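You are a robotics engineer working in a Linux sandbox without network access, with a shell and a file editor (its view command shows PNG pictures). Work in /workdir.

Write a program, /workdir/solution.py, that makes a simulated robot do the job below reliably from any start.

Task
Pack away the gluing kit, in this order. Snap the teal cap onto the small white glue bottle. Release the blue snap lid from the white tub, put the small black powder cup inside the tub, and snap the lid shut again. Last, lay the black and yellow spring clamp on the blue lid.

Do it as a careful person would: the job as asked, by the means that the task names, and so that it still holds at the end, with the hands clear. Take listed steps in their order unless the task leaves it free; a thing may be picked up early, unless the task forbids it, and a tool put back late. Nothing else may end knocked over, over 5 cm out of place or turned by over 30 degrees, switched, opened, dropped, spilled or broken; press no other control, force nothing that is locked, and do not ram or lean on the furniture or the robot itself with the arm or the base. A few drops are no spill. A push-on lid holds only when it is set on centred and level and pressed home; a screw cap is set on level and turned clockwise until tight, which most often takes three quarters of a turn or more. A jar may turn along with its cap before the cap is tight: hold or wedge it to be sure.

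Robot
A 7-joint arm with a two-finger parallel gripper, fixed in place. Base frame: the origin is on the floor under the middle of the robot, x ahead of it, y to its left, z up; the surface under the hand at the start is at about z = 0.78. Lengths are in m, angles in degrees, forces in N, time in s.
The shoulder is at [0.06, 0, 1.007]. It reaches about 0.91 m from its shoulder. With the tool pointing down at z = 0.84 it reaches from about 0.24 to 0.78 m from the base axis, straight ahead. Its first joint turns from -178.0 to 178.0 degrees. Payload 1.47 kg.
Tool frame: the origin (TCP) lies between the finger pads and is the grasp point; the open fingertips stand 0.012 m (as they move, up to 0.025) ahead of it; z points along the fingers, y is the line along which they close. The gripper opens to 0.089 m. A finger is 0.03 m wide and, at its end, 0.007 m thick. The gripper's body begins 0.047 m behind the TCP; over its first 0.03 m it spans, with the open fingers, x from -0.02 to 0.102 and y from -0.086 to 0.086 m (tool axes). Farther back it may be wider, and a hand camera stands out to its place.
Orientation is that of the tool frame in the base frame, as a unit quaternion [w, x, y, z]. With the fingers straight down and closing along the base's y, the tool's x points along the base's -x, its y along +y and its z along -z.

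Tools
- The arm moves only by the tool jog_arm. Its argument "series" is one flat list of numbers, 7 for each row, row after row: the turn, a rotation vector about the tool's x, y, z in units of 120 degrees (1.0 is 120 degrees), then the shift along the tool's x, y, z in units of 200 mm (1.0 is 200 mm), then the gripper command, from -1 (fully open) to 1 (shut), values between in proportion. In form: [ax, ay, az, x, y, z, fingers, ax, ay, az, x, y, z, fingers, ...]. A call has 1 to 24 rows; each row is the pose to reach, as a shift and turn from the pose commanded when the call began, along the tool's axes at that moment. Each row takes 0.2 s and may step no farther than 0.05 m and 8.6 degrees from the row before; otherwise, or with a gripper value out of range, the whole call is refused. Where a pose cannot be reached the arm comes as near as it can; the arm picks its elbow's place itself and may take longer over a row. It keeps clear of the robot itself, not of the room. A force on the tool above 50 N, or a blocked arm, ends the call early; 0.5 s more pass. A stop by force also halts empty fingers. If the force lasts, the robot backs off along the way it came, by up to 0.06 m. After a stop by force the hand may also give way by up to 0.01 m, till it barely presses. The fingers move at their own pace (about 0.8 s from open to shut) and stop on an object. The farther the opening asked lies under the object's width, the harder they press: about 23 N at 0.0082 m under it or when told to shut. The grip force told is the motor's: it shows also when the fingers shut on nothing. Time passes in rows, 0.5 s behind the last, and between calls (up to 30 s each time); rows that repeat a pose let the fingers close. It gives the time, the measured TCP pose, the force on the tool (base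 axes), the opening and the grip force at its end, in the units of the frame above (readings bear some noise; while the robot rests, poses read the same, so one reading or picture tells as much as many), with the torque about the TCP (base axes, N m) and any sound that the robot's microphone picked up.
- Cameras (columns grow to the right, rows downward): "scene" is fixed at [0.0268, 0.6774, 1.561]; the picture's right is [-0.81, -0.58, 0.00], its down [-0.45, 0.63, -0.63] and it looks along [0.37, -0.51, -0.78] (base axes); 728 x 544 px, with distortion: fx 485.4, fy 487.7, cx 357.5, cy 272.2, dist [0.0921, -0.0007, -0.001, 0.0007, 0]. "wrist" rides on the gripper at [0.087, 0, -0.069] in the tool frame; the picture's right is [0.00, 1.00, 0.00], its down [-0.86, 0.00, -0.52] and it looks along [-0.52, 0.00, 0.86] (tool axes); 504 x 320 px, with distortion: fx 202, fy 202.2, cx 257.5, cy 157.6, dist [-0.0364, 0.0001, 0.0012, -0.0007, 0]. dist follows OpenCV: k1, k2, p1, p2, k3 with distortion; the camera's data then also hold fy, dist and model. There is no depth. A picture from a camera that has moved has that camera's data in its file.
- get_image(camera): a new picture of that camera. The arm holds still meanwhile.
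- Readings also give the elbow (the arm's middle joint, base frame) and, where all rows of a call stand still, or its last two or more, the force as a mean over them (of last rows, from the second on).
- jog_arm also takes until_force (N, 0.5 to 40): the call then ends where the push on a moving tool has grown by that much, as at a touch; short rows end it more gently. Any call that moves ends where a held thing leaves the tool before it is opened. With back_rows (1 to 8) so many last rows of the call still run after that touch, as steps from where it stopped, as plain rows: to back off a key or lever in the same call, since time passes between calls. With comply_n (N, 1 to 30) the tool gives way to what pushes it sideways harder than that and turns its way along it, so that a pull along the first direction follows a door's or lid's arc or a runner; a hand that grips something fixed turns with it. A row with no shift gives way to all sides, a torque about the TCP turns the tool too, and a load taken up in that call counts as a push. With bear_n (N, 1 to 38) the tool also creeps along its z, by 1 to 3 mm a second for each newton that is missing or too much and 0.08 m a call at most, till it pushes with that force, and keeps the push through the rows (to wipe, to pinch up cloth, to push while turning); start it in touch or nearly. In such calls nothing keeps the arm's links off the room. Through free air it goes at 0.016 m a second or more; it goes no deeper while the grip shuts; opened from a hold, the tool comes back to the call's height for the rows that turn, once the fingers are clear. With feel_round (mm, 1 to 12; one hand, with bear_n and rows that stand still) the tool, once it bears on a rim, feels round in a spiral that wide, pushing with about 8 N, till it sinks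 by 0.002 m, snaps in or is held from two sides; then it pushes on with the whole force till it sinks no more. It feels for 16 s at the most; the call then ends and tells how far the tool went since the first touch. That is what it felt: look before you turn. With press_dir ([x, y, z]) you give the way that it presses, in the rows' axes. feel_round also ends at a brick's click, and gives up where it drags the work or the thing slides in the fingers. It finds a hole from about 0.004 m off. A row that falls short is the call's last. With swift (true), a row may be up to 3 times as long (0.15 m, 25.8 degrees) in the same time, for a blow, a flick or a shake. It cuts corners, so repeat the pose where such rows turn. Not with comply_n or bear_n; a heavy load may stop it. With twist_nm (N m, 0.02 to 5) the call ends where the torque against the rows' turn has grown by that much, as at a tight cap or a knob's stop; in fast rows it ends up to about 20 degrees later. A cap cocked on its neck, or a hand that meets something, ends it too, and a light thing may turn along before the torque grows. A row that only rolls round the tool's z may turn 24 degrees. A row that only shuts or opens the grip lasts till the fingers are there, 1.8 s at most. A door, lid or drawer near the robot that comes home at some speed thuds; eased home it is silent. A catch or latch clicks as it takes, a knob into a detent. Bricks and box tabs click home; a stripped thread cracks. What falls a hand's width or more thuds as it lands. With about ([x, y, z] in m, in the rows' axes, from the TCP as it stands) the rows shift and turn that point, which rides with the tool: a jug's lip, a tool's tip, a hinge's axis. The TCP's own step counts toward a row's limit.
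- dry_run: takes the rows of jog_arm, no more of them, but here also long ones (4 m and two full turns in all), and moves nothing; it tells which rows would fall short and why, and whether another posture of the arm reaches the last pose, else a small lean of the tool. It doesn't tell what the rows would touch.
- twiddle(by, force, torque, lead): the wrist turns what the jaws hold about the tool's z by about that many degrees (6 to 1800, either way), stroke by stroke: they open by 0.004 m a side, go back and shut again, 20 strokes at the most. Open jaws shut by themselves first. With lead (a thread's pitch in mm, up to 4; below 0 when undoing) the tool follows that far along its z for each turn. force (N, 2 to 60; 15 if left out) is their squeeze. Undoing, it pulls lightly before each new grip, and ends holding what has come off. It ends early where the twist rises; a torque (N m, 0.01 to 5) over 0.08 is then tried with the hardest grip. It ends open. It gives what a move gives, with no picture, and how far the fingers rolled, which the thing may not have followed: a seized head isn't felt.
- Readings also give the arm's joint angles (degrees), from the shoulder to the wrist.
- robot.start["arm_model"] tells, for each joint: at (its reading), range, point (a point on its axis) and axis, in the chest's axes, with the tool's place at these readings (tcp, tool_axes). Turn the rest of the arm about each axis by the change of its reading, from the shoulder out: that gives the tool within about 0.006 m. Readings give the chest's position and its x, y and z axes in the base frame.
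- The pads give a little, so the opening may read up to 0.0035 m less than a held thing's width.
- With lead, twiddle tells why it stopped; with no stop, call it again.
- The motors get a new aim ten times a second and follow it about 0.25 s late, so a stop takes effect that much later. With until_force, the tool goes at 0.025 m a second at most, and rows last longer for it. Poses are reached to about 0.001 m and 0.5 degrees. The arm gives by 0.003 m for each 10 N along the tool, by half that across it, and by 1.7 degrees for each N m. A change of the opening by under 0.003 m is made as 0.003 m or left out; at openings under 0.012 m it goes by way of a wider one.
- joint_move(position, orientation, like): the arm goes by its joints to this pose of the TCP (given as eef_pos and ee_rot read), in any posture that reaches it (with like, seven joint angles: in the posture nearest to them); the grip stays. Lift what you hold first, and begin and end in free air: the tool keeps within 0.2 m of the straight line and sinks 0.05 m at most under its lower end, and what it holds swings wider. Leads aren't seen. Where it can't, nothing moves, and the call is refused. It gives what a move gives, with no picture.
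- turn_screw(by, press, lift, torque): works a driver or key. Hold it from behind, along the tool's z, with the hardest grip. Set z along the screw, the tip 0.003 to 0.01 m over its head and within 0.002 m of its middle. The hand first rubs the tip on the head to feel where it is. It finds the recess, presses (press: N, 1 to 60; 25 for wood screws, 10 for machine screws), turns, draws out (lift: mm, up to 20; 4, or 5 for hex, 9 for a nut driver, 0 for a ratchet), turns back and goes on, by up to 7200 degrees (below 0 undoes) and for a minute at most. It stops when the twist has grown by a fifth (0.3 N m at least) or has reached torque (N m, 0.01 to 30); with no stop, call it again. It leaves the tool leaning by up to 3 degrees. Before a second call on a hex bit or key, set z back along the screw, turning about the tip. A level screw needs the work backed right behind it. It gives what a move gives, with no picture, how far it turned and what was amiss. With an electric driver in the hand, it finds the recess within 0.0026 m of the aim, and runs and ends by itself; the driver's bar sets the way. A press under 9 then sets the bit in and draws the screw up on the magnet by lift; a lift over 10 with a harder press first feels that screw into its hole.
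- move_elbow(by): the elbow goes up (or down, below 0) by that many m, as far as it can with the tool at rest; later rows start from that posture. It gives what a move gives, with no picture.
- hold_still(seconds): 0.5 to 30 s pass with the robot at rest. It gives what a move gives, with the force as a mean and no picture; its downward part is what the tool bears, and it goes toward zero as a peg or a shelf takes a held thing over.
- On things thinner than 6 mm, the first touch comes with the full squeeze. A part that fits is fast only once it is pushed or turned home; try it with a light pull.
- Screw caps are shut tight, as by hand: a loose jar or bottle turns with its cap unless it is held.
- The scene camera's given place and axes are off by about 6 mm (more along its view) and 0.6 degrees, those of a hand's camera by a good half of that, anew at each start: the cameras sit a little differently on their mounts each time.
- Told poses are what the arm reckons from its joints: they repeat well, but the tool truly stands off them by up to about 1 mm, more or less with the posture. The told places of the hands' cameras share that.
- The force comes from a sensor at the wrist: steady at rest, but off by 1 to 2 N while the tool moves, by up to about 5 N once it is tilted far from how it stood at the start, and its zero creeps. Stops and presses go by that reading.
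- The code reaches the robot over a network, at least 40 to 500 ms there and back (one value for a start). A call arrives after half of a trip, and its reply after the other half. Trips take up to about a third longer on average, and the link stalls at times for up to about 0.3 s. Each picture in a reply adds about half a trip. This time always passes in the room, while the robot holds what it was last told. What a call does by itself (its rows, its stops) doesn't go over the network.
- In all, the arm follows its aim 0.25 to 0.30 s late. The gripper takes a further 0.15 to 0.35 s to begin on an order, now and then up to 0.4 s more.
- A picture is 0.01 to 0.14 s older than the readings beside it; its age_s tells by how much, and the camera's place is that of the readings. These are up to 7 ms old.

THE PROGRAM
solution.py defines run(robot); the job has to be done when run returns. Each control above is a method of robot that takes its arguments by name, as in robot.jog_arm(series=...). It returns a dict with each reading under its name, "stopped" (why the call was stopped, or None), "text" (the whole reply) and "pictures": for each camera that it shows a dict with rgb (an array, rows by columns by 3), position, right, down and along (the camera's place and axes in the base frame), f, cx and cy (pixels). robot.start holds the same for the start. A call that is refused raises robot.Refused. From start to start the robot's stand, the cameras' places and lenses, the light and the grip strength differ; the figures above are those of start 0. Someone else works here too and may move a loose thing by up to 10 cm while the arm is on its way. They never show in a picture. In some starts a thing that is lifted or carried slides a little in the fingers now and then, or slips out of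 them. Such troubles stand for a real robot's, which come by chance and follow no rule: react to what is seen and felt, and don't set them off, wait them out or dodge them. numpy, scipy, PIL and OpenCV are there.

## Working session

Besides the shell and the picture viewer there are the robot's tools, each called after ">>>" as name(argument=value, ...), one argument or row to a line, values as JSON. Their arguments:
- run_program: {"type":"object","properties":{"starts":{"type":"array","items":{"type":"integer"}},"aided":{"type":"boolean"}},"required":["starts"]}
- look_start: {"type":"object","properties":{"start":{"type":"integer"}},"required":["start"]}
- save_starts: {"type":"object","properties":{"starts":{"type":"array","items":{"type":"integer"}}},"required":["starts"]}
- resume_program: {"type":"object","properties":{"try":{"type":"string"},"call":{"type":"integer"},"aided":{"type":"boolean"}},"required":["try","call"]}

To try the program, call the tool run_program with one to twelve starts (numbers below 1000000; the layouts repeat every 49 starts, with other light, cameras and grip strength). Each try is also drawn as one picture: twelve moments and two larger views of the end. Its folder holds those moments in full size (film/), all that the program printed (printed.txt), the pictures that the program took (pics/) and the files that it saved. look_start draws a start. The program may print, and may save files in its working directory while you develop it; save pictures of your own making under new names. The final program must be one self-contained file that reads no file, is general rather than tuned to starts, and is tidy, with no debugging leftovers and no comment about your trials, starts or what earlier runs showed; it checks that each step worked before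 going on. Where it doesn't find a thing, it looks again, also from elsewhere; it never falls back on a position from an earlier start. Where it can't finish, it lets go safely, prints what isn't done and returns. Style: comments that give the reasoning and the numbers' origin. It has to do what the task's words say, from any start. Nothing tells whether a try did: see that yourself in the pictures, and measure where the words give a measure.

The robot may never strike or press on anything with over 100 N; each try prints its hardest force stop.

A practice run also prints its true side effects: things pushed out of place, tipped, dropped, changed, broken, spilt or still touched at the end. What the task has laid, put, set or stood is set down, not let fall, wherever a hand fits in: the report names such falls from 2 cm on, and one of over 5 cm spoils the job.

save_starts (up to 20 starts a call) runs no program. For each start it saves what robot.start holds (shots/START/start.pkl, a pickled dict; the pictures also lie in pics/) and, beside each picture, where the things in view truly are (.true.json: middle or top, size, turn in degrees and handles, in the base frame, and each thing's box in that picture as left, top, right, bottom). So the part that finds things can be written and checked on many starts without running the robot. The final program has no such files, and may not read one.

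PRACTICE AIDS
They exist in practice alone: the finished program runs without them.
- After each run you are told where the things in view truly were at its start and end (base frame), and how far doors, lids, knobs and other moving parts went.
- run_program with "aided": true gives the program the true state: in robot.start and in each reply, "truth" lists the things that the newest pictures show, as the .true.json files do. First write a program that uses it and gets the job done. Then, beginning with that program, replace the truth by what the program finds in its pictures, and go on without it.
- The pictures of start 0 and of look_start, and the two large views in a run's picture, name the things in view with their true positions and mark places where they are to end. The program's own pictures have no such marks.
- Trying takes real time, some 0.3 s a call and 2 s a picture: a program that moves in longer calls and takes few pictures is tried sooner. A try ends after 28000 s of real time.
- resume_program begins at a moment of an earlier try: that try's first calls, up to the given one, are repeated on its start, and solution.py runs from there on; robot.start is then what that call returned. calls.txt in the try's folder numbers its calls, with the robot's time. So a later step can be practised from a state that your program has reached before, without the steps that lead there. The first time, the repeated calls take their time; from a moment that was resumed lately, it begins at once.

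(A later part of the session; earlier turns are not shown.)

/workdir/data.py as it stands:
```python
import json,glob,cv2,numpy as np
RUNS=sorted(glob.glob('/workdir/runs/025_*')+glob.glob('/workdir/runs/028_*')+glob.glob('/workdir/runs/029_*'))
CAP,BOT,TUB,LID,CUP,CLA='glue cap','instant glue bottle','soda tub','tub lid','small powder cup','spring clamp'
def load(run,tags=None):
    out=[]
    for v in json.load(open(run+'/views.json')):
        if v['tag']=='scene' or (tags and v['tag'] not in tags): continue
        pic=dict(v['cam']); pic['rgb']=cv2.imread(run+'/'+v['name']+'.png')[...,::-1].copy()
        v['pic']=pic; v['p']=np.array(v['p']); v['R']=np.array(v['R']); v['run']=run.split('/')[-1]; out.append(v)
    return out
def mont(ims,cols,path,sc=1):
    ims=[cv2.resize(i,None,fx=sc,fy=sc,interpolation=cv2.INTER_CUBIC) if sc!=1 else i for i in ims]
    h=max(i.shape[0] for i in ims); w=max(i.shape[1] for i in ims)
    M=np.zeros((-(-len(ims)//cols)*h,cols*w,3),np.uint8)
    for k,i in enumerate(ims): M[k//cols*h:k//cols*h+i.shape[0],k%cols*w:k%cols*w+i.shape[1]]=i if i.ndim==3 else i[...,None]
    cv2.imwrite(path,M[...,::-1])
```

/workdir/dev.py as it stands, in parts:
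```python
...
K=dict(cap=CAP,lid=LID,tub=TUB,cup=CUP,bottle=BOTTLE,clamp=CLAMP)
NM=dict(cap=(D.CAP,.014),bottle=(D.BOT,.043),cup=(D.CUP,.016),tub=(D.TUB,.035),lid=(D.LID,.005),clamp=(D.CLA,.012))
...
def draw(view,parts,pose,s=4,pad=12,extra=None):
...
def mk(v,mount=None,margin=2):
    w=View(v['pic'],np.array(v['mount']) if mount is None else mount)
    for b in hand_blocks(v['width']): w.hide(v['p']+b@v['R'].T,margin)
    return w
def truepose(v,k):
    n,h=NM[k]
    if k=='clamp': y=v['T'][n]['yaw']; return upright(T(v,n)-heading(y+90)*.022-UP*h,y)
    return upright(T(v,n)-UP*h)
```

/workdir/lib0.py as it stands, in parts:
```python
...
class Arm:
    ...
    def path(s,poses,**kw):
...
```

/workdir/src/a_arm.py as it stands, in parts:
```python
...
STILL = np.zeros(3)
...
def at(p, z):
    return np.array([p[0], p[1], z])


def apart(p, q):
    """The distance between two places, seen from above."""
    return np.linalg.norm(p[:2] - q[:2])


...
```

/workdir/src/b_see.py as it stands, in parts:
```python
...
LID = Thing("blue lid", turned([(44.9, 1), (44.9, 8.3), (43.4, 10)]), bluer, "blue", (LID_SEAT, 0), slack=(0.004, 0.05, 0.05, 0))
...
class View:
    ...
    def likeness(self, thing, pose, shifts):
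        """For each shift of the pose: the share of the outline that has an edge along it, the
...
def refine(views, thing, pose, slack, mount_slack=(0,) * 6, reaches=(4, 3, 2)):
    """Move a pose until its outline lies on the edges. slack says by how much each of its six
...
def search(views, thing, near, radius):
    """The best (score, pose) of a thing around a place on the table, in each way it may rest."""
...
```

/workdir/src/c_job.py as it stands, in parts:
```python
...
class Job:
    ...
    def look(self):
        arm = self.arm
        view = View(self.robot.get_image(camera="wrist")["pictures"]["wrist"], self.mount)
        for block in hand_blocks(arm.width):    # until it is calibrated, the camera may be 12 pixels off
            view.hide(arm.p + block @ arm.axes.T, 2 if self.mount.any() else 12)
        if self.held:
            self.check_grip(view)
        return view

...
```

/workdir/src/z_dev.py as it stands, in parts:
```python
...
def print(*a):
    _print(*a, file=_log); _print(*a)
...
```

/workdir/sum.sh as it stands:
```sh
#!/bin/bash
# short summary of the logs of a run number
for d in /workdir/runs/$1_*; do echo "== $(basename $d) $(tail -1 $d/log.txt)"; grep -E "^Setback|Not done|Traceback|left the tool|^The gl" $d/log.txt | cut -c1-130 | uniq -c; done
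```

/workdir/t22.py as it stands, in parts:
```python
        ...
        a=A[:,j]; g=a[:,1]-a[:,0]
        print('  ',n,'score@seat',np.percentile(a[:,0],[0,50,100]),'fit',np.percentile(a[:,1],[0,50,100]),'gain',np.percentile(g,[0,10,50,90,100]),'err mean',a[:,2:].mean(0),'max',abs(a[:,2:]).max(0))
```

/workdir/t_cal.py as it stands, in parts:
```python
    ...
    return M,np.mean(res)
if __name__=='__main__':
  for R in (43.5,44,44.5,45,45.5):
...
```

>>> run_program(
  starts=[47,45,51,48,43,50,52,53,54,55,56,57],
  aided=true,
)

```text
start 47: the program ran to its end; ended at 491 s after 259 calls; force stops 0; side effects: none; picture: runs/061_start47/film.png
truly, at the start (base frame, m): instant glue bottle middle [0.679, 0.099, 0.823], turned -45.0 degrees; soda tub middle [0.438, 0.226, 0.815], turned -45.0 degrees; small powder cup middle [0.544, 0.333, 0.796], turned -45.0 degrees; spring clamp middle [0.285, 0.495, 0.792], turned -45.0 degrees; tub lid middle [0.438, 0.226, 0.848], turned -45.0 degrees; glue cap middle [0.608, 0.029, 0.794], turned -45.0 degrees
truly, at the end (base frame, m): instant glue bottle middle [0.679, 0.099, 0.823], turned -45.0 degrees; soda tub middle [0.43, 0.22, 0.815], turned -49.0 degrees; spring clamp middle [0.285, 0.495, 0.792], turned -45.0 degrees; tub lid middle [0.43, 0.22, 0.848], turned 130.0 degrees; glue cap middle [0.608, 0.029, 0.794], turned -45.0 degrees; pipe lamp body middle [0.494, 0.508, 0.836], turned -69.0 degrees; teaspoon middle [0.774, 0.188, 0.787], turned 37.0 degrees
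DROP in shut_tub off 68 -> {'centre': [0.472, 0.19, 0.823], 'yaw': -62.0, 'tilt': 65}
Setback: test drop
END snap {'centre': [0.43, 0.22, 0.848], 'yaw': 130.0, 'tilt': 0} {'centre': [0.43, 0.22, 0.815], 'yaw': -49.0, 'tilt': 0}

start 45: the program ran to its end; ended at 417 s after 264 calls; force stops 0; side effects: none; picture: runs/061_start45/film.png
truly, at the start (base frame, m): instant glue bottle middle [0.679, 0.099, 0.823], turned -45.0 degrees; soda tub middle [0.438, 0.226, 0.815], turned -45.0 degrees; small powder cup middle [0.544, 0.333, 0.796], turned -45.0 degrees; spring clamp middle [0.285, 0.495, 0.792], turned -45.0 degrees; tub lid middle [0.438, 0.226, 0.848], turned -45.0 degrees; pipe lamp body middle [0.494, 0.508, 0.836], turned -69.0 degrees; marked pipe middle [0.276, 0.672, 0.848], turned -45.0 degrees; pipe cradle middle [0.276, 0.672, 0.798], turned -45.0 degrees
truly, at the end (base frame, m): instant glue bottle middle [0.679, 0.099, 0.823], turned -45.0 degrees; soda tub middle [0.434, 0.225, 0.815], turned -47.0 degrees; spring clamp middle [0.285, 0.495, 0.792], turned -45.0 degrees; tub lid middle [0.434, 0.225, 0.848], turned 43.0 degrees; glue cap middle [0.608, 0.029, 0.794], turned -45.0 degrees; pipe lamp body middle [0.494, 0.508, 0.836], turned -69.0 degrees; teaspoon middle [0.774, 0.188, 0.787], turned 37.0 degrees
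DROP in open_tub off 36 -> {'centre': [0.561, 0.206, 0.785], 'yaw': -156.0, 'tilt': 180}
Setback: test drop
END snap {'centre': [0.434, 0.225, 0.848], 'yaw': 43.0, 'tilt': 0} {'centre': [0.434, 0.225, 0.815], 'yaw': -47.0, 'tilt': 0}

start 51: the program ran to its end; ended at 384 s after 235 calls; force stops 0; side effects: none; picture: runs/061_start51/film.png
truly, at the start (base frame, m): instant glue bottle middle [0.643, 0.064, 0.823], turned -45.0 degrees; soda tub middle [0.403, 0.191, 0.815], turned -45.0 degrees; small powder cup middle [0.509, 0.297, 0.796], turned -45.0 degrees; spring clamp middle [0.25, 0.46, 0.792], turned -45.0 degrees; tub lid middle [0.403, 0.191, 0.848], turned -45.0 degrees; pipe lamp body middle [0.458, 0.473, 0.836], turned -69.0 degrees; glue cap middle [0.573, -0.007, 0.794], turned -45.0 degrees
truly, at the end (base frame, m): instant glue bottle middle [0.643, 0.064, 0.823], turned -45.0 degrees; soda tub middle [0.395, 0.189, 0.815], turned -44.0 degrees; spring clamp middle [0.25, 0.46, 0.792], turned -45.0 degrees; tub lid middle [0.395, 0.189, 0.848], turned 154.0 degrees; glue cap middle [0.573, -0.007, 0.794], turned -45.0 degrees; pipe lamp body middle [0.458, 0.473, 0.836], turned -69.0 degrees; teaspoon middle [0.739, 0.152, 0.787], turned 37.0 degrees
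truly, parts that move: test lamp switch turns from -12 (shut) to 12 (open) degrees: -12 at the start, -12 to -12 on the way, -12 at the end
DROP in open_tub off 26 -> {'centre': [0.365, 0.237, 0.821], 'yaw': -32.0, 'tilt': 59}
Setback: test drop
END snap {'centre': [0.395, 0.189, 0.848], 'yaw': 154.0, 'tilt': 0} {'centre': [0.395, 0.189, 0.815], 'yaw': -44.0, 'tilt': 0}

start 48: the program ran to its end; ended at 850 s after 443 calls; force stops 0; side effects: none; picture: runs/061_start48/film.png
truly, at the start (base frame, m): instant glue bottle middle [0.679, 0.099, 0.823], turned -45.0 degrees; soda tub middle [0.438, 0.226, 0.815], turned -45.0 degrees; small powder cup middle [0.544, 0.333, 0.796], turned -45.0 degrees; spring clamp middle [0.285, 0.495, 0.792], turned -45.0 degrees; tub lid middle [0.438, 0.226, 0.848], turned -45.0 degrees
truly, at the end (base frame, m): instant glue bottle middle [0.679, 0.099, 0.823], turned -45.0 degrees; soda tub middle [0.431, 0.225, 0.815], turned -42.0 degrees; spring clamp middle [0.285, 0.495, 0.792], turned -45.0 degrees; tub lid middle [0.431, 0.225, 0.848], turned -178.0 degrees; glue cap middle [0.608, 0.029, 0.794], turned -45.0 degrees; pipe lamp body middle [0.494, 0.508, 0.836], turned -69.0 degrees; teaspoon middle [0.774, 0.188, 0.787], turned 37.0 degrees
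Setback: the blue lid doesn't stay put
Setback: the blue lid doesn't stay put
Setback: the blue lid doesn't stay put
Setback: the blue lid doesn't stay put
Setback: the blue lid doesn't stay put
DROP in open_tub off 54 -> {'centre': [0.575, 0.232, 0.785], 'yaw': -133.0, 'tilt': 180}
Setback: test drop
END snap {'centre': [0.431, 0.225, 0.848], 'yaw': -178.0, 'tilt': 0} {'centre': [0.431, 0.225, 0.815], 'yaw': -42.0, 'tilt': 0}

start 43: the program ran to its end; ended at 470 s after 254 calls; force stops 0; side effects: none; picture: runs/061_start43/film.png
truly, at the start (base frame, m): instant glue bottle middle [0.679, 0.099, 0.823], turned -45.0 degrees; soda tub middle [0.438, 0.226, 0.815], turned -45.0 degrees; small powder cup middle [0.544, 0.333, 0.796], turned -45.0 degrees; spring clamp middle [0.285, 0.495, 0.792], turned -45.0 degrees; tub lid middle [0.438, 0.226, 0.848], turned -45.0 degrees; glue cap middle [0.608, 0.029, 0.794], turned -45.0 degrees
truly, at the end (base frame, m): instant glue bottle middle [0.679, 0.099, 0.823], turned -45.0 degrees; soda tub middle [0.434, 0.226, 0.815], turned -46.0 degrees; spring clamp middle [0.285, 0.495, 0.792], turned -45.0 degrees; tub lid middle [0.434, 0.226, 0.848], turned 85.0 degrees; pipe lamp body middle [0.494, 0.508, 0.836], turned -69.0 degrees; glue cap middle [0.608, 0.029, 0.794], turned -45.0 degrees; teaspoon middle [0.774, 0.188, 0.787], turned 37.0 degrees
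DROP in open_tub off 50 -> {'centre': [0.524, 0.144, 0.785], 'yaw': 132.0, 'tilt': 180}
Setback: test drop
END snap {'centre': [0.434, 0.226, 0.848], 'yaw': 85.0, 'tilt': 0} {'centre': [0.434, 0.226, 0.815], 'yaw': -46.0, 'tilt': 0}

start 50: the program ran to its end; ended at 767 s after 433 calls; force stops 0; side effects: none; picture: runs/061_start50/film.png
truly, at the start (base frame, m): instant glue bottle middle [0.679, 0.029, 0.823], turned -45.0 degrees; soda tub middle [0.438, 0.156, 0.815], turned -45.0 degrees; small powder cup middle [0.544, 0.262, 0.796], turned -45.0 degrees; spring clamp middle [0.285, 0.425, 0.792], turned -45.0 degrees; tub lid middle [0.438, 0.156, 0.848], turned -45.0 degrees; marked pipe middle [0.276, 0.601, 0.848], turned -45.0 degrees; pipe lamp body middle [0.494, 0.437, 0.836], turned -69.0 degrees; pipe cradle middle [0.276, 0.601, 0.798], turned -45.0 degrees; bracket box middle [0.399, 0.654, 0.8], turned -37.0 degrees
truly, at the end (base frame, m): instant glue bottle middle [0.679, 0.029, 0.823], turned -45.0 degrees; soda tub middle [0.43, 0.158, 0.815], turned -46.0 degrees; spring clamp middle [0.285, 0.425, 0.792], turned -45.0 degrees; tub lid middle [0.43, 0.158, 0.848], turned 179.0 degrees; pipe lamp body middle [0.494, 0.437, 0.836], turned -69.0 degrees; glue cap middle [0.608, -0.042, 0.794], turned -45.0 degrees; teaspoon middle [0.774, 0.117, 0.787], turned 37.0 degrees
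DROP in shut_tub off 42 -> {'centre': [0.37, 0.243, 0.785], 'yaw': 122.0, 'tilt': 180}
Setback: test drop
Setback: the lid doesn't sit deep enough in the jaws
Setback: the held thing slipped out of the fingers
Setback: the blue lid is not at the height it should be
END snap {'centre': [0.43, 0.158, 0.848], 'yaw': 179.0, 'tilt': 0} {'centre': [0.43, 0.158, 0.815], 'yaw': -46.0, 'tilt': 0}

start 52: the program ran to its end; ended at 569 s after 332 calls; force stops 0; side effects: none; picture: runs/061_start52/film.png
truly, at the start (base frame, m): instant glue bottle middle [0.643, 0.135, 0.823], turned -45.0 degrees; soda tub middle [0.403, 0.262, 0.815], turned -45.0 degrees; small powder cup middle [0.509, 0.368, 0.796], turned -45.0 degrees; spring clamp middle [0.25, 0.531, 0.792], turned -45.0 degrees; tub lid middle [0.403, 0.262, 0.848], turned -45.0 degrees
truly, at the end (base frame, m): instant glue bottle middle [0.643, 0.135, 0.823], turned -45.0 degrees; soda tub middle [0.399, 0.267, 0.815], turned -44.0 degrees; spring clamp middle [0.25, 0.531, 0.792], turned -45.0 degrees; tub lid middle [0.399, 0.267, 0.848], turned 124.0 degrees; pipe lamp body middle [0.458, 0.543, 0.836], turned -69.0 degrees; glue cap middle [0.573, 0.064, 0.794], turned -45.0 degrees; teaspoon middle [0.739, 0.223, 0.787], turned 37.0 degrees
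truly, parts that move: test lamp switch turns from -12 (shut) to 12 (open) degrees: -12 at the start, -12 to -12 on the way, -12 at the end
DROP in shut_tub off 52 -> {'centre': [0.535, 0.272, 0.785], 'yaw': -97.0, 'tilt': 180}
Setback: test drop
Setback: the lid doesn't sit deep enough in the jaws
END snap {'centre': [0.399, 0.267, 0.848], 'yaw': 124.0, 'tilt': 0} {'centre': [0.399, 0.267, 0.815], 'yaw': -44.0, 'tilt': 0}

start 53: the program ran to its end; ended at 398 s after 270 calls; force stops 0; side effects: none; picture: runs/061_start53/film.png
truly, at the start (base frame, m): instant glue bottle middle [0.679, 0.099, 0.823], turned -45.0 degrees; soda tub middle [0.438, 0.226, 0.815], turned -45.0 degrees; small powder cup middle [0.544, 0.333, 0.796], turned -45.0 degrees; spring clamp middle [0.285, 0.495, 0.792], turned -45.0 degrees; tub lid middle [0.438, 0.226, 0.848], turned -45.0 degrees; glue cap middle [0.608, 0.029, 0.794], turned -45.0 degrees
truly, at the end (base frame, m): instant glue bottle middle [0.679, 0.099, 0.823], turned -45.0 degrees; soda tub middle [0.432, 0.229, 0.815], turned -44.0 degrees; spring clamp middle [0.285, 0.495, 0.792], turned -45.0 degrees; tub lid middle [0.432, 0.229, 0.848], turned 170.0 degrees; pipe lamp body middle [0.494, 0.508, 0.836], turned -69.0 degrees; glue cap middle [0.608, 0.029, 0.794], turned -45.0 degrees; teaspoon middle [0.774, 0.188, 0.787], turned 37.0 degrees
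DROP in open_tub off 61 -> {'centre': [0.401, 0.264, 0.824], 'yaw': -15.0, 'tilt': 67}
Setback: test drop
Setback: the lid doesn't sit deep enough in the jaws
END snap {'centre': [0.432, 0.229, 0.848], 'yaw': 170.0, 'tilt': 0} {'centre': [0.432, 0.229, 0.815], 'yaw': -44.0, 'tilt': 0}

start 54: the program ran to its end; ended at 398 s after 270 calls; force stops 0; side effects: none; picture: runs/061_start54/film.png
truly, at the start (base frame, m): instant glue bottle middle [0.714, 0.135, 0.823], turned -45.0 degrees; soda tub middle [0.474, 0.262, 0.815], turned -45.0 degrees; small powder cup middle [0.58, 0.368, 0.796], turned -45.0 degrees; spring clamp middle [0.32, 0.531, 0.792], turned -45.0 degrees; tub lid middle [0.474, 0.262, 0.848], turned -45.0 degrees
truly, at the end (base frame, m): instant glue bottle middle [0.714, 0.135, 0.823], turned -45.0 degrees; soda tub middle [0.469, 0.262, 0.815], turned -47.0 degrees; spring clamp middle [0.32, 0.531, 0.792], turned -45.0 degrees; tub lid middle [0.469, 0.262, 0.848], turned 88.0 degrees; pipe lamp body middle [0.529, 0.543, 0.836], turned -69.0 degrees; glue cap middle [0.643, 0.064, 0.794], turned -45.0 degrees; teaspoon middle [0.81, 0.223, 0.787], turned 37.0 degrees
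DROP in open_tub off 39 -> {'centre': [0.553, 0.186, 0.785], 'yaw': 134.0, 'tilt': 180}
Setback: test drop
END snap {'centre': [0.469, 0.262, 0.848], 'yaw': 88.0, 'tilt': 0} {'centre': [0.469, 0.262, 0.815], 'yaw': -47.0, 'tilt': 0}

start 55: the program ran to its end; ended at 440 s after 237 calls; force stops 0; side effects: none; picture: runs/061_start55/film.png
truly, at the start (base frame, m): instant glue bottle middle [0.679, 0.029, 0.823], turned -45.0 degrees; soda tub middle [0.438, 0.156, 0.815], turned -45.0 degrees; small powder cup middle [0.544, 0.262, 0.796], turned -45.0 degrees; spring clamp middle [0.285, 0.425, 0.792], turned -45.0 degrees; tub lid middle [0.438, 0.156, 0.848], turned -45.0 degrees; glue cap middle [0.608, -0.042, 0.794], turned -45.0 degrees
truly, at the end (base frame, m): instant glue bottle middle [0.679, 0.029, 0.823], turned -45.0 degrees; soda tub middle [0.436, 0.157, 0.815], turned -45.0 degrees; spring clamp middle [0.285, 0.425, 0.792], turned -45.0 degrees; tub lid middle [0.436, 0.157, 0.848], turned -133.0 degrees; pipe lamp body middle [0.494, 0.437, 0.836], turned -69.0 degrees; glue cap middle [0.608, -0.042, 0.794], turned -45.0 degrees; teaspoon middle [0.774, 0.117, 0.787], turned 37.0 degrees
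DROP in open_tub off 68 -> {'centre': [0.415, 0.201, 0.824], 'yaw': 9.0, 'tilt': 68}
Setback: test drop
Setback: the held thing slipped out of the fingers
END snap {'centre': [0.436, 0.157, 0.848], 'yaw': -133.0, 'tilt': 0} {'centre': [0.436, 0.157, 0.815], 'yaw': -45.0, 'tilt': 0}

start 56: the program ran to its end; ended at 439 s after 293 calls; force stops 0; side effects: none; picture: runs/061_start56/film.png
truly, at the start (base frame, m): instant glue bottle middle [0.643, 0.064, 0.823], turned -45.0 degrees; soda tub middle [0.403, 0.191, 0.815], turned -45.0 degrees; small powder cup middle [0.509, 0.297, 0.796], turned -45.0 degrees; spring clamp middle [0.25, 0.46, 0.792], turned -45.0 degrees; tub lid middle [0.403, 0.191, 0.848], turned -45.0 degrees; pipe lamp body middle [0.458, 0.473, 0.836], turned -69.0 degrees; marked pipe middle [0.24, 0.636, 0.848], turned -45.0 degrees; pipe cradle middle [0.24, 0.636, 0.798], turned -45.0 degrees
truly, at the end (base frame, m): instant glue bottle middle [0.643, 0.064, 0.823], turned -45.0 degrees; soda tub middle [0.396, 0.193, 0.815], turned -44.0 degrees; spring clamp middle [0.25, 0.46, 0.792], turned -45.0 degrees; tub lid middle [0.396, 0.193, 0.848], turned 170.0 degrees; pipe lamp body middle [0.458, 0.473, 0.836], turned -69.0 degrees; glue cap middle [0.573, -0.007, 0.794], turned -45.0 degrees; teaspoon middle [0.739, 0.152, 0.787], turned 37.0 degrees
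DROP in open_tub off 66 -> {'centre': [0.374, 0.233, 0.824], 'yaw': 5.0, 'tilt': 68}
Setback: test drop
Setback: the lid doesn't sit deep enough in the jaws
END snap {'centre': [0.396, 0.193, 0.848], 'yaw': 170.0, 'tilt': 0} {'centre': [0.396, 0.193, 0.815], 'yaw': -44.0, 'tilt': 0}

start 57: the program ran to its end; ended at 551 s after 313 calls; force stops 0; side effects: none; picture: runs/061_start57/film.png
truly, at the start (base frame, m): instant glue bottle middle [0.643, 0.135, 0.823], turned -45.0 degrees; soda tub middle [0.403, 0.262, 0.815], turned -45.0 degrees; small powder cup middle [0.509, 0.368, 0.796], turned -45.0 degrees; spring clamp middle [0.25, 0.531, 0.792], turned -45.0 degrees; tub lid middle [0.403, 0.262, 0.848], turned -45.0 degrees; marked pipe middle [0.24, 0.707, 0.848], turned -45.0 degrees; pipe cradle middle [0.24, 0.707, 0.798], turned -45.0 degrees; pipe lamp body middle [0.458, 0.543, 0.836], turned -69.0 degrees
truly, at the end (base frame, m): instant glue bottle middle [0.643, 0.135, 0.823], turned -45.0 degrees; soda tub middle [0.405, 0.259, 0.815], turned -45.0 degrees; spring clamp middle [0.25, 0.531, 0.792], turned -45.0 degrees; tub lid middle [0.405, 0.259, 0.848], turned -152.0 degrees; glue cap middle [0.573, 0.064, 0.794], turned -45.0 degrees; pipe lamp body middle [0.458, 0.543, 0.836], turned -69.0 degrees; teaspoon middle [0.739, 0.223, 0.787], turned 37.0 degrees
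DROP in open_tub off 50 -> {'centre': [0.493, 0.156, 0.785], 'yaw': 126.0, 'tilt': 180}
Setback: test drop
Setback: the lid doesn't sit deep enough in the jaws
END snap {'centre': [0.405, 0.259, 0.848], 'yaw': -152.0, 'tilt': 0} {'centre': [0.405, 0.259, 0.815], 'yaw': -45.0, 'tilt': 0}
```

```bash
cd /workdir && cat runs/061_start48/log.txt | cut -c1-230 | sed -e 's/tle \[.*lid \[/lid [/' | sed -n '1,/DROP/p' | grep -v "search" | head -70; ./sum.sh 061 | grep -v "test drop"
```

```text
  46.5 #25   confirm blue lid edged 0.91 seen 0.77 rel 1.00 err [ 2.9  1.5 -0.3] tilt 0
  49.8 #27 approach blue lid err [ 2.9  1.5 -0.3] tilt 0 | p [0.44   0.2272 0.1296] yaw 203(172) pitch -0.0 w 0.0000 f 19
  56.0 #29 touch the top of the blue lid off -1.2 mm
  57.9 #30 leave lid [0.439, 0.227, 0.848] t0 cap [0.608, 0.029, 0.794] t0
  82.3 #42 find_kit table 0.7788 mount [1.1 2.1 2.2] [0.06 0.04 0.02] marks 1766
 113.1 #51   confirm blue lid edged 0.45 seen 1.00 rel 0.55 err [ 0.7 -1.1 -1.1] tilt 0
 133.2 #60   confirm blue lid edged 0.54 seen 1.00 rel 0.66 err [ 0.9 -0.9 -0.8] tilt 0
 153.2 #69   confirm blue lid edged 0.55 seen 1.00 rel 0.66 err [ 0.7 -1.  -0.3] tilt 0
 153.2 #69   ! approach Setback("the blue lid doesn't stay put") p [0.4565 0.1386 0.0433] yaw 281(261) pitch -78.1 w 0.0883 f 0
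Setback: the blue lid doesn't stay put
 178.4 #82   confirm blue lid edged 0.56 seen 1.00 rel 0.68 err [ 0.8 -1.  -0.5] tilt 0
 199.0 #91   confirm blue lid edged 0.51 seen 1.00 rel 0.62 err [ 0.7 -1.2 -0.5] tilt 0
 218.7 #100   confirm blue lid edged 0.56 seen 1.00 rel 0.68 err [ 0.7 -0.8 -0.3] tilt 0
 218.7 #100   ! approach Setback("the blue lid doesn't stay put") p [0.4558 0.1399 0.0444] yaw 281(261) pitch -77.8 w 0.0883 f 0
Setback: the blue lid doesn't stay put
 272.3 #129   confirm blue lid edged 0.55 seen 1.00 rel 0.66 err [ 0.7 -1.  -0.5] tilt 0
 291.7 #138   confirm blue lid edged 0.54 seen 1.00 rel 0.65 err [ 0.6 -1.1 -0.5] tilt 0
 311.2 #147   confirm blue lid edged 0.52 seen 1.00 rel 0.64 err [ 0.7 -1.  -0.7] tilt 0
 311.2 #147   ! approach Setback("the blue lid doesn't stay put") p [0.4558 0.1392 0.0439] yaw 281(262) pitch -78.3 w 0.0888 f 0
Setback: the blue lid doesn't stay put
 335.9 #160   confirm blue lid edged 0.55 seen 1.00 rel 0.67 err [ 0.6 -1.  -0.4] tilt 0
 356.4 #169   confirm blue lid edged 0.39 seen 1.00 rel 0.49 err [ 0.6 -1.2 -1.2] tilt 0
 376.5 #178   confirm blue lid edged 0.51 seen 1.00 rel 0.61 err [ 0.7 -1.  -0.6] tilt 0
 376.5 #178   ! approach Setback("the blue lid doesn't stay put") p [0.4557 0.1398 0.0432] yaw 281(262) pitch -77.9 w 0.0888 f 0
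Setback: the blue lid doesn't stay put
 402.0 #192   confirm blue lid edged 0.50 seen 1.00 rel 0.61 err [ 0.8 -0.9 -0.7] tilt 0
 422.1 #201   confirm blue lid edged 0.47 seen 1.00 rel 0.58 err [ 0.7 -1.1 -0.9] tilt 0
 441.9 #210   confirm blue lid edged 0.55 seen 1.00 rel 0.65 err [ 0.7 -0.9 -0.7] tilt 0
 441.9 #210   ! approach Setback("the blue lid doesn't stay put") p [0.4563 0.1395 0.0445] yaw 281(262) pitch -78.1 w 0.0888 f 0
Setback: the blue lid doesn't stay put
 499.6 #242   confirm blue lid edged 0.87 seen 1.00 rel 0.98 err [ 0.4 -0.8 -1.6] tilt 0
 506.5 #244 approach blue lid err [ 0.4 -0.8 -1.6] tilt 0 | p [0.428  0.2326 0.0441] yaw 151(118) pitch -77.9 w 0.0888 f 0
 510.3 #246 grip 0 -> w 0.0780 f 27.7
 518.9 #251 SOUND ['heard: pop'] None
 526.5 #254 grip 0.089 -> w 0.0883 f 0.1
 532.2 #256 leave lid [0.442, 0.227, 0.849] t0 cap [0.608, 0.029, 0.794] t0
 547.1 #265   confirm blue lid edged 0.90 seen 1.00 rel 1.00 err [-0.2 -0.9 -1.4] tilt 0
 557.1 #270 approach blue lid err [ 1.8 -2.9 -1.4] tilt 0 | p [0.4586 0.2097 0.0762] yaw 135(108) pitch 0.1 w 0.0883 f 0
 560.1 #272 grip 0.083 -> w 0.0883 f 16.3
 560.1 #273   depth 25.0 true 26.7 rel -4.7
 562.5 #275 check_grip blue lid seat [-25.    0.1  12.5] pitch -0.2 err [ 0.8 -0.8 -1.1] tilt 0
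 562.5 #276 parking_stance (array([0.58345011, 0.20973045, 0.80640525]), np.float64(135.0), np.float64(-0.15859034136032676))
 568.7 #279 grip 0 -> w 0.0883 f 27.2
 571.9 #281 grip 0.089 -> w 0.0888 f 0.1
 577.4 #284 grip 0 -> w 0.0000 f 19.6
 580.8 #286 grip 0.083 -> w 0.0832 f 0.1
DROP in open_tub off 54 -> {'centre': [0.575, 0.232, 0.785], 'yaw': -133.0, 'tilt': 180}
== 061_start43 END snap {'centre': [0.434, 0.226, 0.848], 'yaw': 85.0, 'tilt': 0} {'centre': [0.434, 0.226, 0.815], 'yaw': -46.0, 'tilt': 0}
== 061_start45 END snap {'centre': [0.434, 0.225, 0.848], 'yaw': 43.0, 'tilt': 0} {'centre': [0.434, 0.225, 0.815], 'yaw': -47.0, 'tilt': 0}
== 061_start47 END snap {'centre': [0.43, 0.22, 0.848], 'yaw': 130.0, 'tilt': 0} {'centre': [0.43, 0.22, 0.815], 'yaw': -49.0, 'tilt': 0}
      1  350.7 #182 SOUND ['stopped in row 11: the held thing left the tool; the commanded pose is now the measured one'] stopped in row 1
== 061_start48 END snap {'centre': [0.431, 0.225, 0.848], 'yaw': -178.0, 'tilt': 0} {'centre': [0.431, 0.225, 0.815], 'yaw': -42.0, 'tilt': 0}
      5 Setback: the blue lid doesn't stay put
== 061_start50 END snap {'centre': [0.43, 0.158, 0.848], 'yaw': 179.0, 'tilt': 0} {'centre': [0.43, 0.158, 0.815], 'yaw': -46.0, 'tilt': 0}
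      1 Setback: the lid doesn't sit deep enough in the jaws
      1  539.2 #294 SOUND ['stopped in row 3: the held thing left the tool; the commanded pose is now the measured one'] stopped in row 3:
      1 Setback: the held thing slipped out of the fingers
      1 Setback: the blue lid is not at the height it should be
== 061_start51 END snap {'centre': [0.395, 0.189, 0.848], 'yaw': 154.0, 'tilt': 0} {'centre': [0.395, 0.189, 0.815], 'yaw': -44.0, 'tilt': 0}
      1  218.9 #125 SOUND ['stopped in row 10: the held thing left the tool; the commanded pose is now the measured one'] stopped in row 1
== 061_start52 END snap {'centre': [0.399, 0.267, 0.848], 'yaw': 124.0, 'tilt': 0} {'centre': [0.399, 0.267, 0.815], 'yaw': -44.0, 'tilt': 0}
      1 Setback: the lid doesn't sit deep enough in the jaws
== 061_start53 END snap {'centre': [0.432, 0.229, 0.848], 'yaw': 170.0, 'tilt': 0} {'centre': [0.432, 0.229, 0.815], 'yaw': -44.0, 'tilt': 0}
      1  198.5 #124 SOUND ['stopped in row 15: the held thing left the tool; the commanded pose is now the measured one'] stopped in row 1
      1 Setback: the lid doesn't sit deep enough in the jaws
== 061_start54 END snap {'centre': [0.469, 0.262, 0.848], 'yaw': 88.0, 'tilt': 0} {'centre': [0.469, 0.262, 0.815], 'yaw': -47.0, 'tilt': 0}
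== 061_start55 END snap {'centre': [0.436, 0.157, 0.848], 'yaw': -133.0, 'tilt': 0} {'centre': [0.436, 0.157, 0.815], 'yaw': -45.0, 'tilt': 0}
      1  236.7 #120 SOUND ['stopped in row 6: the held thing left the tool; the commanded pose is now the measured one'] stopped in row 6:
      1 Setback: the held thing slipped out of the fingers
== 061_start56 END snap {'centre': [0.396, 0.193, 0.848], 'yaw': 170.0, 'tilt': 0} {'centre': [0.396, 0.193, 0.815], 'yaw': -44.0, 'tilt': 0}
      1  202.2 #125 SOUND ['stopped in row 16: the held thing left the tool; the commanded pose is now the measured one'] stopped in row 1
      1 Setback: the lid doesn't sit deep enough in the jaws
== 061_start57 END snap {'centre': [0.405, 0.259, 0.848], 'yaw': -152.0, 'tilt': 0} {'centre': [0.405, 0.259, 0.815], 'yaw': -45.0, 'tilt': 0}
      1 Setback: the lid doesn't sit deep enough in the jaws
```

```bash
cd /workdir && cat dev.py | head -60; grep -n "search blue lid" runs/061_start48/log.txt | head -12 | cut -c1-200
```

```text
from data import *
import data as D
exec(open('/workdir/src/a_arm.py').read()); exec(open('/workdir/src/b_see.py').read())
K=dict(cap=CAP,lid=LID,tub=TUB,cup=CUP,bottle=BOTTLE,clamp=CLAMP)
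NM=dict(cap=(D.CAP,.014),bottle=(D.BOT,.043),cup=(D.CUP,.016),tub=(D.TUB,.035),lid=(D.LID,.005),clamp=(D.CLA,.012))
def T(v,n): return np.array(v['T'][n]['centre'])
def draw(view,parts,pose,s=4,pad=12,extra=None):
    pts,_,nor=view.outline(parts,pose,90); px=view.project(posed(pts,pose))
    lo=np.clip(px.min(0)-pad,0,[500,316]).astype(int); hi=np.clip(px.max(0)+pad,4,[504,320]).astype(int)
    im=np.clip(view.rgb,0,255).astype(np.uint8)[lo[1]:hi[1],lo[0]:hi[0]]
    if s<0: s=-s/max(im.shape[:2])
    im=cv2.resize(im,None,fx=s,fy=s,interpolation=cv2.INTER_CUBIC)
    for q in px: cv2.circle(im,tuple(((q-lo+.5)*s).astype(int)),1,(255,0,0),-1)
    if extra: cv2.putText(im,extra,(2,12),0,.4,(255,255,0),1)
    return im
def mk(v,mount=None,margin=2):
    w=View(v['pic'],np.array(v['mount']) if mount is None else mount)
    for b in hand_blocks(v['width']): w.hide(v['p']+b@v['R'].T,margin)
    return w
def truepose(v,k):
    n,h=NM[k]
    if k=='clamp': y=v['T'][n]['yaw']; return upright(T(v,n)-heading(y+90)*.022-UP*h,y)
    return upright(T(v,n)-UP*h)
1:   0.0 #1   search blue lid v0 score 0.78 [0.435 0.221 0.844 0.008 0.001 0.   ] err [-3.  -4.8  0.5] tilt 0 2.1s
2:  23.2 #16   search blue lid v7 score 0.84 [0.441 0.227 0.842 0.003 0.015 0.   ] err [ 3.1  1.4 -0.6] tilt 0 4.0s
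3:  41.0 #21   search blue lid v9 score 0.85 [0.441 0.228 0.843 0.014 0.004 0.   ] err [ 2.7  1.6 -0.3] tilt 0 0.7s
13: 101.7 #47   search blue lid v16 score 0.84 [0.44  0.226 0.841 0.012 0.023 0.   ] err [ 0.6 -1.  -1.5] tilt 0 0.6s
15: 121.5 #56   search blue lid v19 score 0.85 [0.44  0.226 0.841 0.012 0.014 0.   ] err [ 0.8 -0.9 -1.5] tilt 0 0.7s
17: 141.5 #65   search blue lid v22 score 0.85 [0.44  0.226 0.842 0.011 0.014 0.   ] err [ 0.6 -1.  -1.2] tilt 0 0.7s
21: 161.8 #74   search blue lid v25 score 0.85 [0.44  0.226 0.842 0.01  0.014 0.   ] err [ 0.7 -0.9 -1.5] tilt 0 0.8s
22: 166.8 #78   search blue lid v27 score 0.85 [0.44  0.226 0.842 0.014 0.014 0.   ] err [ 0.7 -1.  -1.2] tilt 0 0.7s
24: 187.2 #87   search blue lid v30 score 0.84 [0.44  0.226 0.842 0.011 0.01  0.   ] err [ 0.6 -1.1 -1.2] tilt 0 0.7s
26: 207.5 #96   search blue lid v33 score 0.85 [0.44  0.226 0.842 0.016 0.006 0.   ] err [ 0.7 -0.8 -1.1] tilt 0 0.7s
30: 255.5 #121   search blue lid v43 score 0.85 [0.44  0.226 0.842 0.014 0.012 0.   ] err [ 0.5 -0.9 -1.4] tilt 0 0.6s
31: 260.9 #125   search blue lid v45 score 0.85 [0.44  0.226 0.842 0.01  0.01  0.   ] err [ 0.6 -1.  -1.4] tilt 0 0.6s
```

```bash
cd /workdir && cat > /tmp/c1.py <<'EOF'
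import sys; sys.path.insert(0,'/workdir')
from dev import *
V=load('/workdir/runs/061_start48')
ims=[]
for i in (17,20,23):
    vs=[mk(V[j]) for j in (i-2,i-1,i)]
    s,p=search(vs[:2],LID,at(truepose(V[i],'lid'),.7788),.13)
    p=refine(vs,LID,p,LID.slack,reaches=(3,2))
    shifts = np.mgrid[-13:14, -13:14, :1].reshape(3, -1).T * 0.0015
    e,_,se=vs[2].likeness(LID,p,shifts); f=e/(se+.15)
    o=np.argsort(-f)[:4]; print(np.round(p,4),shifts[o]*1e3,f[o])
    ims.append(cv2.resize(draw(vs[2],LID.parts,p,s=4,pad=25),(900,300)))
cv2.imwrite('/tmp/c1.png',np.vstack(ims)[...,::-1])
EOF
python /tmp/c1.py
```

```text
[ 0.44    0.2262  0.8436  0.0177 -0.0228  0.    ] [[ 0.   0.   0. ]
 [ 0.  -1.5  0. ]
 [ 1.5  0.   0. ]
 [-1.5  0.   0. ]] [0.77881546 0.77118968 0.70919628 0.69624673]
[ 0.44    0.2262  0.8436  0.019  -0.0228  0.    ] [[ 0.   0.   0. ]
 [ 0.  -1.5  0. ]
 [-1.5  0.   0. ]
 [-1.5 -1.5  0. ]] [0.7821335  0.77992803 0.70822713 0.68399502]
[ 0.44    0.2262  0.8436  0.0203 -0.0292  0.    ] [[ 0.   0.   0. ]
 [ 0.  -1.5  0. ]
 [ 1.5  0.   0. ]
 [-1.5  0.   0. ]] [0.7792899  0.76441484 0.70969629 0.69671591]
```

View /tmp/c1.png

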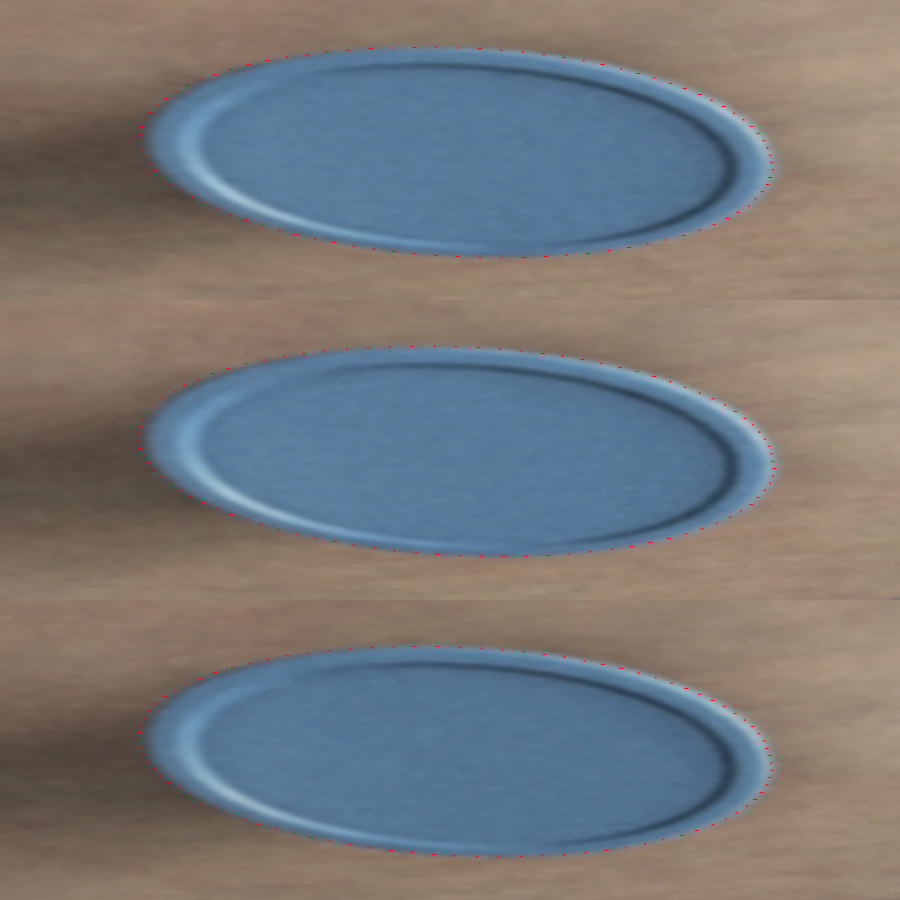

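```bash
cd /workdir && cat > /tmp/c1.py <<'EOF'
import sys; sys.path.insert(0,'/workdir')
from dev import *
V=load('/workdir/runs/061_start48')
ims=[]
for i,p0 in ((17,[0.4396,0.226,0.8415,0.012,0.023,0]),(20,[0.4398,0.2261,0.8415,0.012,0.014,0]),(23,[0.4396,0.226,0.8418,0.011,0.014,0])):
    vs=[mk(V[j]) for j in (i-2,i-1,i)]
    print('search', np.round(search(vs[:2],LID,at(truepose(V[i],'lid'),.7788),.13)[1],4))
    for reaches in ((3,2),(4,3,2),(6,3,2)):
        p=refine(vs,LID,np.array(p0),LID.slack,reaches=reaches)
        shifts = np.mgrid[-13:14, -13:14, :1].reshape(3, -1).T * 0.0015
        e,_,se=vs[2].likeness(LID,p,np.vstack([STILL,shifts])); f=e/(se+.15)
        o=np.argmax(f); print(reaches,np.round(p,4),'f0 %.2f best %.2f'%(f[0],f[o]),shifts[o-1]*1e3)
        if reaches==(3,2): ims.append(cv2.resize(draw(vs[2],LID.parts,p,s=4,pad=25),(900,300)))
cv2.imwrite('/tmp/c1.png',np.vstack(ims)[...,::-1])
print([v['name'] for v in V[14:24]],[round(v['pitch']) for v in V[14:24]])
EOF
python /tmp/c1.py; grep -n "def load" -A14 data.py
```

```text
search [0.44   0.227  0.8435 0.0101 0.0023 0.    ]
(3, 2) [0.4398 0.2261 0.8422 0.0385 0.0216 0.    ] f0 0.79 best 0.79 [19.5 19.5  0. ]
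(4, 3, 2) [ 0.4401  0.2263  0.8436  0.0163 -0.0231  0.    ] f0 0.78 best 0.78 [19.5 19.5  0. ]
(6, 3, 2) [ 0.4401  0.2263  0.8437  0.0165 -0.0219  0.    ] f0 0.78 best 0.78 [19.5 19.5  0. ]
search [0.4401 0.2273 0.8434 0.0106 0.0009 0.    ]
(3, 2) [0.4398 0.2261 0.8422 0.0401 0.0124 0.    ] f0 0.80 best 0.80 [19.5 19.5  0. ]
(4, 3, 2) [ 0.44    0.2262  0.8436  0.0182 -0.0242  0.    ] f0 0.78 best 0.78 [19.5 19.5  0. ]
(6, 3, 2) [ 0.44    0.2262  0.8436  0.0175 -0.0228  0.    ] f0 0.78 best 0.78 [19.5 19.5  0. ]
search [0.4404 0.2269 0.8437 0.0083 0.0018 0.    ]
(3, 2) [ 4.398e-01  2.261e-01  8.426e-01  3.800e-02 -1.000e-04  0.000e+00] f0 0.79 best 0.79 [19.5 19.5  0. ]
(4, 3, 2) [ 0.44    0.2262  0.8435  0.0203 -0.0273  0.    ] f0 0.78 best 0.78 [19.5 19.5  0. ]
(6, 3, 2) [ 0.44    0.2262  0.8436  0.0205 -0.029   0.    ] f0 0.78 best 0.78 [19.5 19.5  0. ]
['v015', 'v016', 'v017', 'v018', 'v019', 'v020', 'v021', 'v022', 'v023', 'v024'] [0, 0, -78, 0, 0, -78, 0, 0, -78, 0]
4:def load(run,tags=None):
5-    out=[]
6-    for v in json.load(open(run+'/views.json')):
7-        if v['tag']=='scene' or (tags and v['tag'] not in tags): continue
8-        pic=dict(v['cam']); pic['rgb']=cv2.imread(run+'/'+v['name']+'.png')[...,::-1].copy()
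9-        v['pic']=pic; v['p']=np.array(v['p']); v['R']=np.array(v['R']); v['run']=run.split('/')[-1]; out.append(v)
10-    return out
11-def mont(ims,cols,path,sc=1):
12-    ims=[cv2.resize(i,None,fx=sc,fy=sc,interpolation=cv2.INTER_CUBIC) if sc!=1 else i for i in ims]
13-    h=max(i.shape[0] for i in ims); w=max(i.shape[1] for i in ims)
14-    M=np.zeros((-(-len(ims)//cols)*h,cols*w,3),np.uint8)
15-    for k,i in enumerate(ims): M[k//cols*h:k//cols*h+i.shape[0],k%cols*w:k%cols*w+i.shape[1]]=i if i.ndim==3 else i[...,None]
16-    cv2.imwrite(path,M[...,::-1])
```

```bash
cd /workdir && sed -i 's/((17,\[/((16,[/; s/(20,\[0.4398/(19,[0.4398/; s/(23,\[0.4396/(22,[0.4396/' /tmp/c1.py && python /tmp/c1.py
```

```text
search [0.4396 0.226  0.8415 0.0106 0.0233 0.    ]
(3, 2) [0.4397 0.2259 0.842  0.0366 0.0293 0.    ] f0 0.40 best 0.70 [0.  4.5 0. ]
(4, 3, 2) [ 0.44    0.2261  0.8437  0.0173 -0.024   0.    ] f0 0.69 best 0.76 [1.5 1.5 0. ]
(6, 3, 2) [ 0.44    0.2261  0.8437  0.0158 -0.0227  0.    ] f0 0.70 best 0.76 [1.5 1.5 0. ]
search [0.4398 0.2261 0.8415 0.0125 0.0126 0.    ]
(3, 2) [0.4399 0.2261 0.8422 0.0437 0.0104 0.    ] f0 0.46 best 0.71 [0. 3. 0.]
(4, 3, 2) [ 0.4401  0.2263  0.8433  0.0267 -0.0266  0.    ] f0 0.66 best 0.76 [1.5 1.5 0. ]
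(6, 3, 2) [ 0.4402  0.2263  0.8435  0.0208 -0.0304  0.    ] f0 0.69 best 0.76 [1.5 1.5 0. ]
search [0.4396 0.226  0.8418 0.009  0.0161 0.    ]
(3, 2) [0.4397 0.226  0.8426 0.0376 0.0029 0.    ] f0 0.46 best 0.73 [1.5 3.  0. ]
(4, 3, 2) [ 0.4399  0.2261  0.8435  0.0219 -0.0249  0.    ] f0 0.65 best 0.76 [1.5 1.5 0. ]
(6, 3, 2) [ 0.4399  0.2261  0.8435  0.0211 -0.0255  0.    ] f0 0.65 best 0.76 [1.5 1.5 0. ]
['v015', 'v016', 'v017', 'v018', 'v019', 'v020', 'v021', 'v022', 'v023', 'v024'] [0, 0, -78, 0, 0, -78, 0, 0, -78, 0]
```

View /tmp/c1.png

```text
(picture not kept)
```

```bash
cd /workdir && cat > /tmp/c2.py <<'EOF'
import sys,re,glob,os; sys.path.insert(0,'/workdir')
from dev import *
from multiprocessing import Pool
BY={t.name:k for k,t in K.items()}
def one(run):
    V={int(v['name'][1:]):v for v in load(run)}
    calls=[int(l.split()[0][1:]) for l in open(run+'/calls.log') if ' get_image ' in l]
    last={}; out=[]
    for l in open(run+'/log.txt'):
        m=re.search(r'search (.*?) v(\d+) score (\S+) \[(.*?)\]',l)
        if m: last[m[1]]=(int(m[2]),np.array(m[4].split(),float))
        m=re.search(r'#(\d+)\s+confirm (.*?) edged',l)
        if m and m[2] in last:
            i=calls.index(int(m[1])); j,p=last[m[2]]; k=BY[m[2]]; th=K[k]
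            if j-1 not in V or not np.any(V[i]['mount']) or V[i]['held'] or NM[k][0] not in V[i]['T']: continue
            vs=[mk(V[x]) for x in (j-1,j,i)]
            p=refine(vs[:2],th,p,th.slack); row=[os.path.basename(run),k,round(V[i]['pitch']),V[i]['T'][NM[k][0]]['tilt']]
            for reaches in ((3,2),(4,3,2),(6,3,2)):
                q=refine(vs,th,p,th.slack,reaches=reaches)
                shifts = np.mgrid[-13:14, -13:14, :1].reshape(3, -1).T * 0.0015
                e,_,se=vs[2].likeness(th,q,np.vstack([STILL,shifts])); f=e/(se+.15)
                row+=[apart(q,truepose(V[i],k))*1e3,f[0]/max(f.max(),1e-6)]
            out.append(row)
    return out
if __name__=='__main__':
    runs=[r for n in ('04[0-5]','058','061') for r in sorted(glob.glob('/workdir/runs/%s_*'%n)) if os.path.exists(r+'/calls.log')]
    print(len(runs))
    R=sum(Pool(os.cpu_count()).map(one,runs),[])
    import pickle; pickle.dump(R,open('/tmp/c2.pkl','wb'))
    for k in K:
      for flat in (0,1):
        A=np.array([r[4:] for r in R if r[1]==k and (r[2]<-45)==flat and r[3]<6 and r[4]<4])
        if len(A): print(k,flat,len(A),'err mean',A[:,::2].mean(0).round(2),'max',A[:,::2].max(0).round(2),'rel min',A[:,1::2].min(0).round(2),'p5',np.percentile(A[:,1::2],5,axis=0).round(2),'fails',(A[:,1::2]<.75).sum(0))
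    for r in R:
        if r[4]>=4 and r[3]<6: print(r[:4],np.round(r[4:],2))
EOF
nproc; OMP_NUM_THREADS=1 timeout 550 python /tmp/c2.py
```

```text
2
52
cap 0 50 err mean [0.74 0.74 0.74] max [1.94 1.94 1.94] rel min [1. 1. 1.] p5 [1. 1. 1.] fails [0 0 0]
lid 0 240 err mean [0.71 0.71 0.71] max [1.88 1.89 1.87] rel min [0.73 0.73 0.73] p5 [0.96 0.96 0.97] fails [2 1 1]
lid 1 63 err mean [0.82 0.82 0.83] max [1.9  1.92 1.91] rel min [0.49 0.61 0.82] p5 [0.62 0.79 0.84] fails [15  3  0]
cup 0 48 err mean [0.86 0.86 0.86] max [1.9  1.9  1.88] rel min [0.84 0.84 0.84] p5 [0.88 0.89 0.88] fails [0 0 0]
clamp 0 25 err mean [0.94 0.99 0.99] max [2.12 2.1  2.11] rel min [0.85 0.79 0.81] p5 [0.95 0.95 0.95] fails [0 0 0]
['058_start51', 'lid', 0, 3] [81.96  1.   81.95  1.   81.94  1.  ]
['058_start51', 'lid', 0, 3] [81.66  1.   81.67  1.   81.67  1.  ]
```

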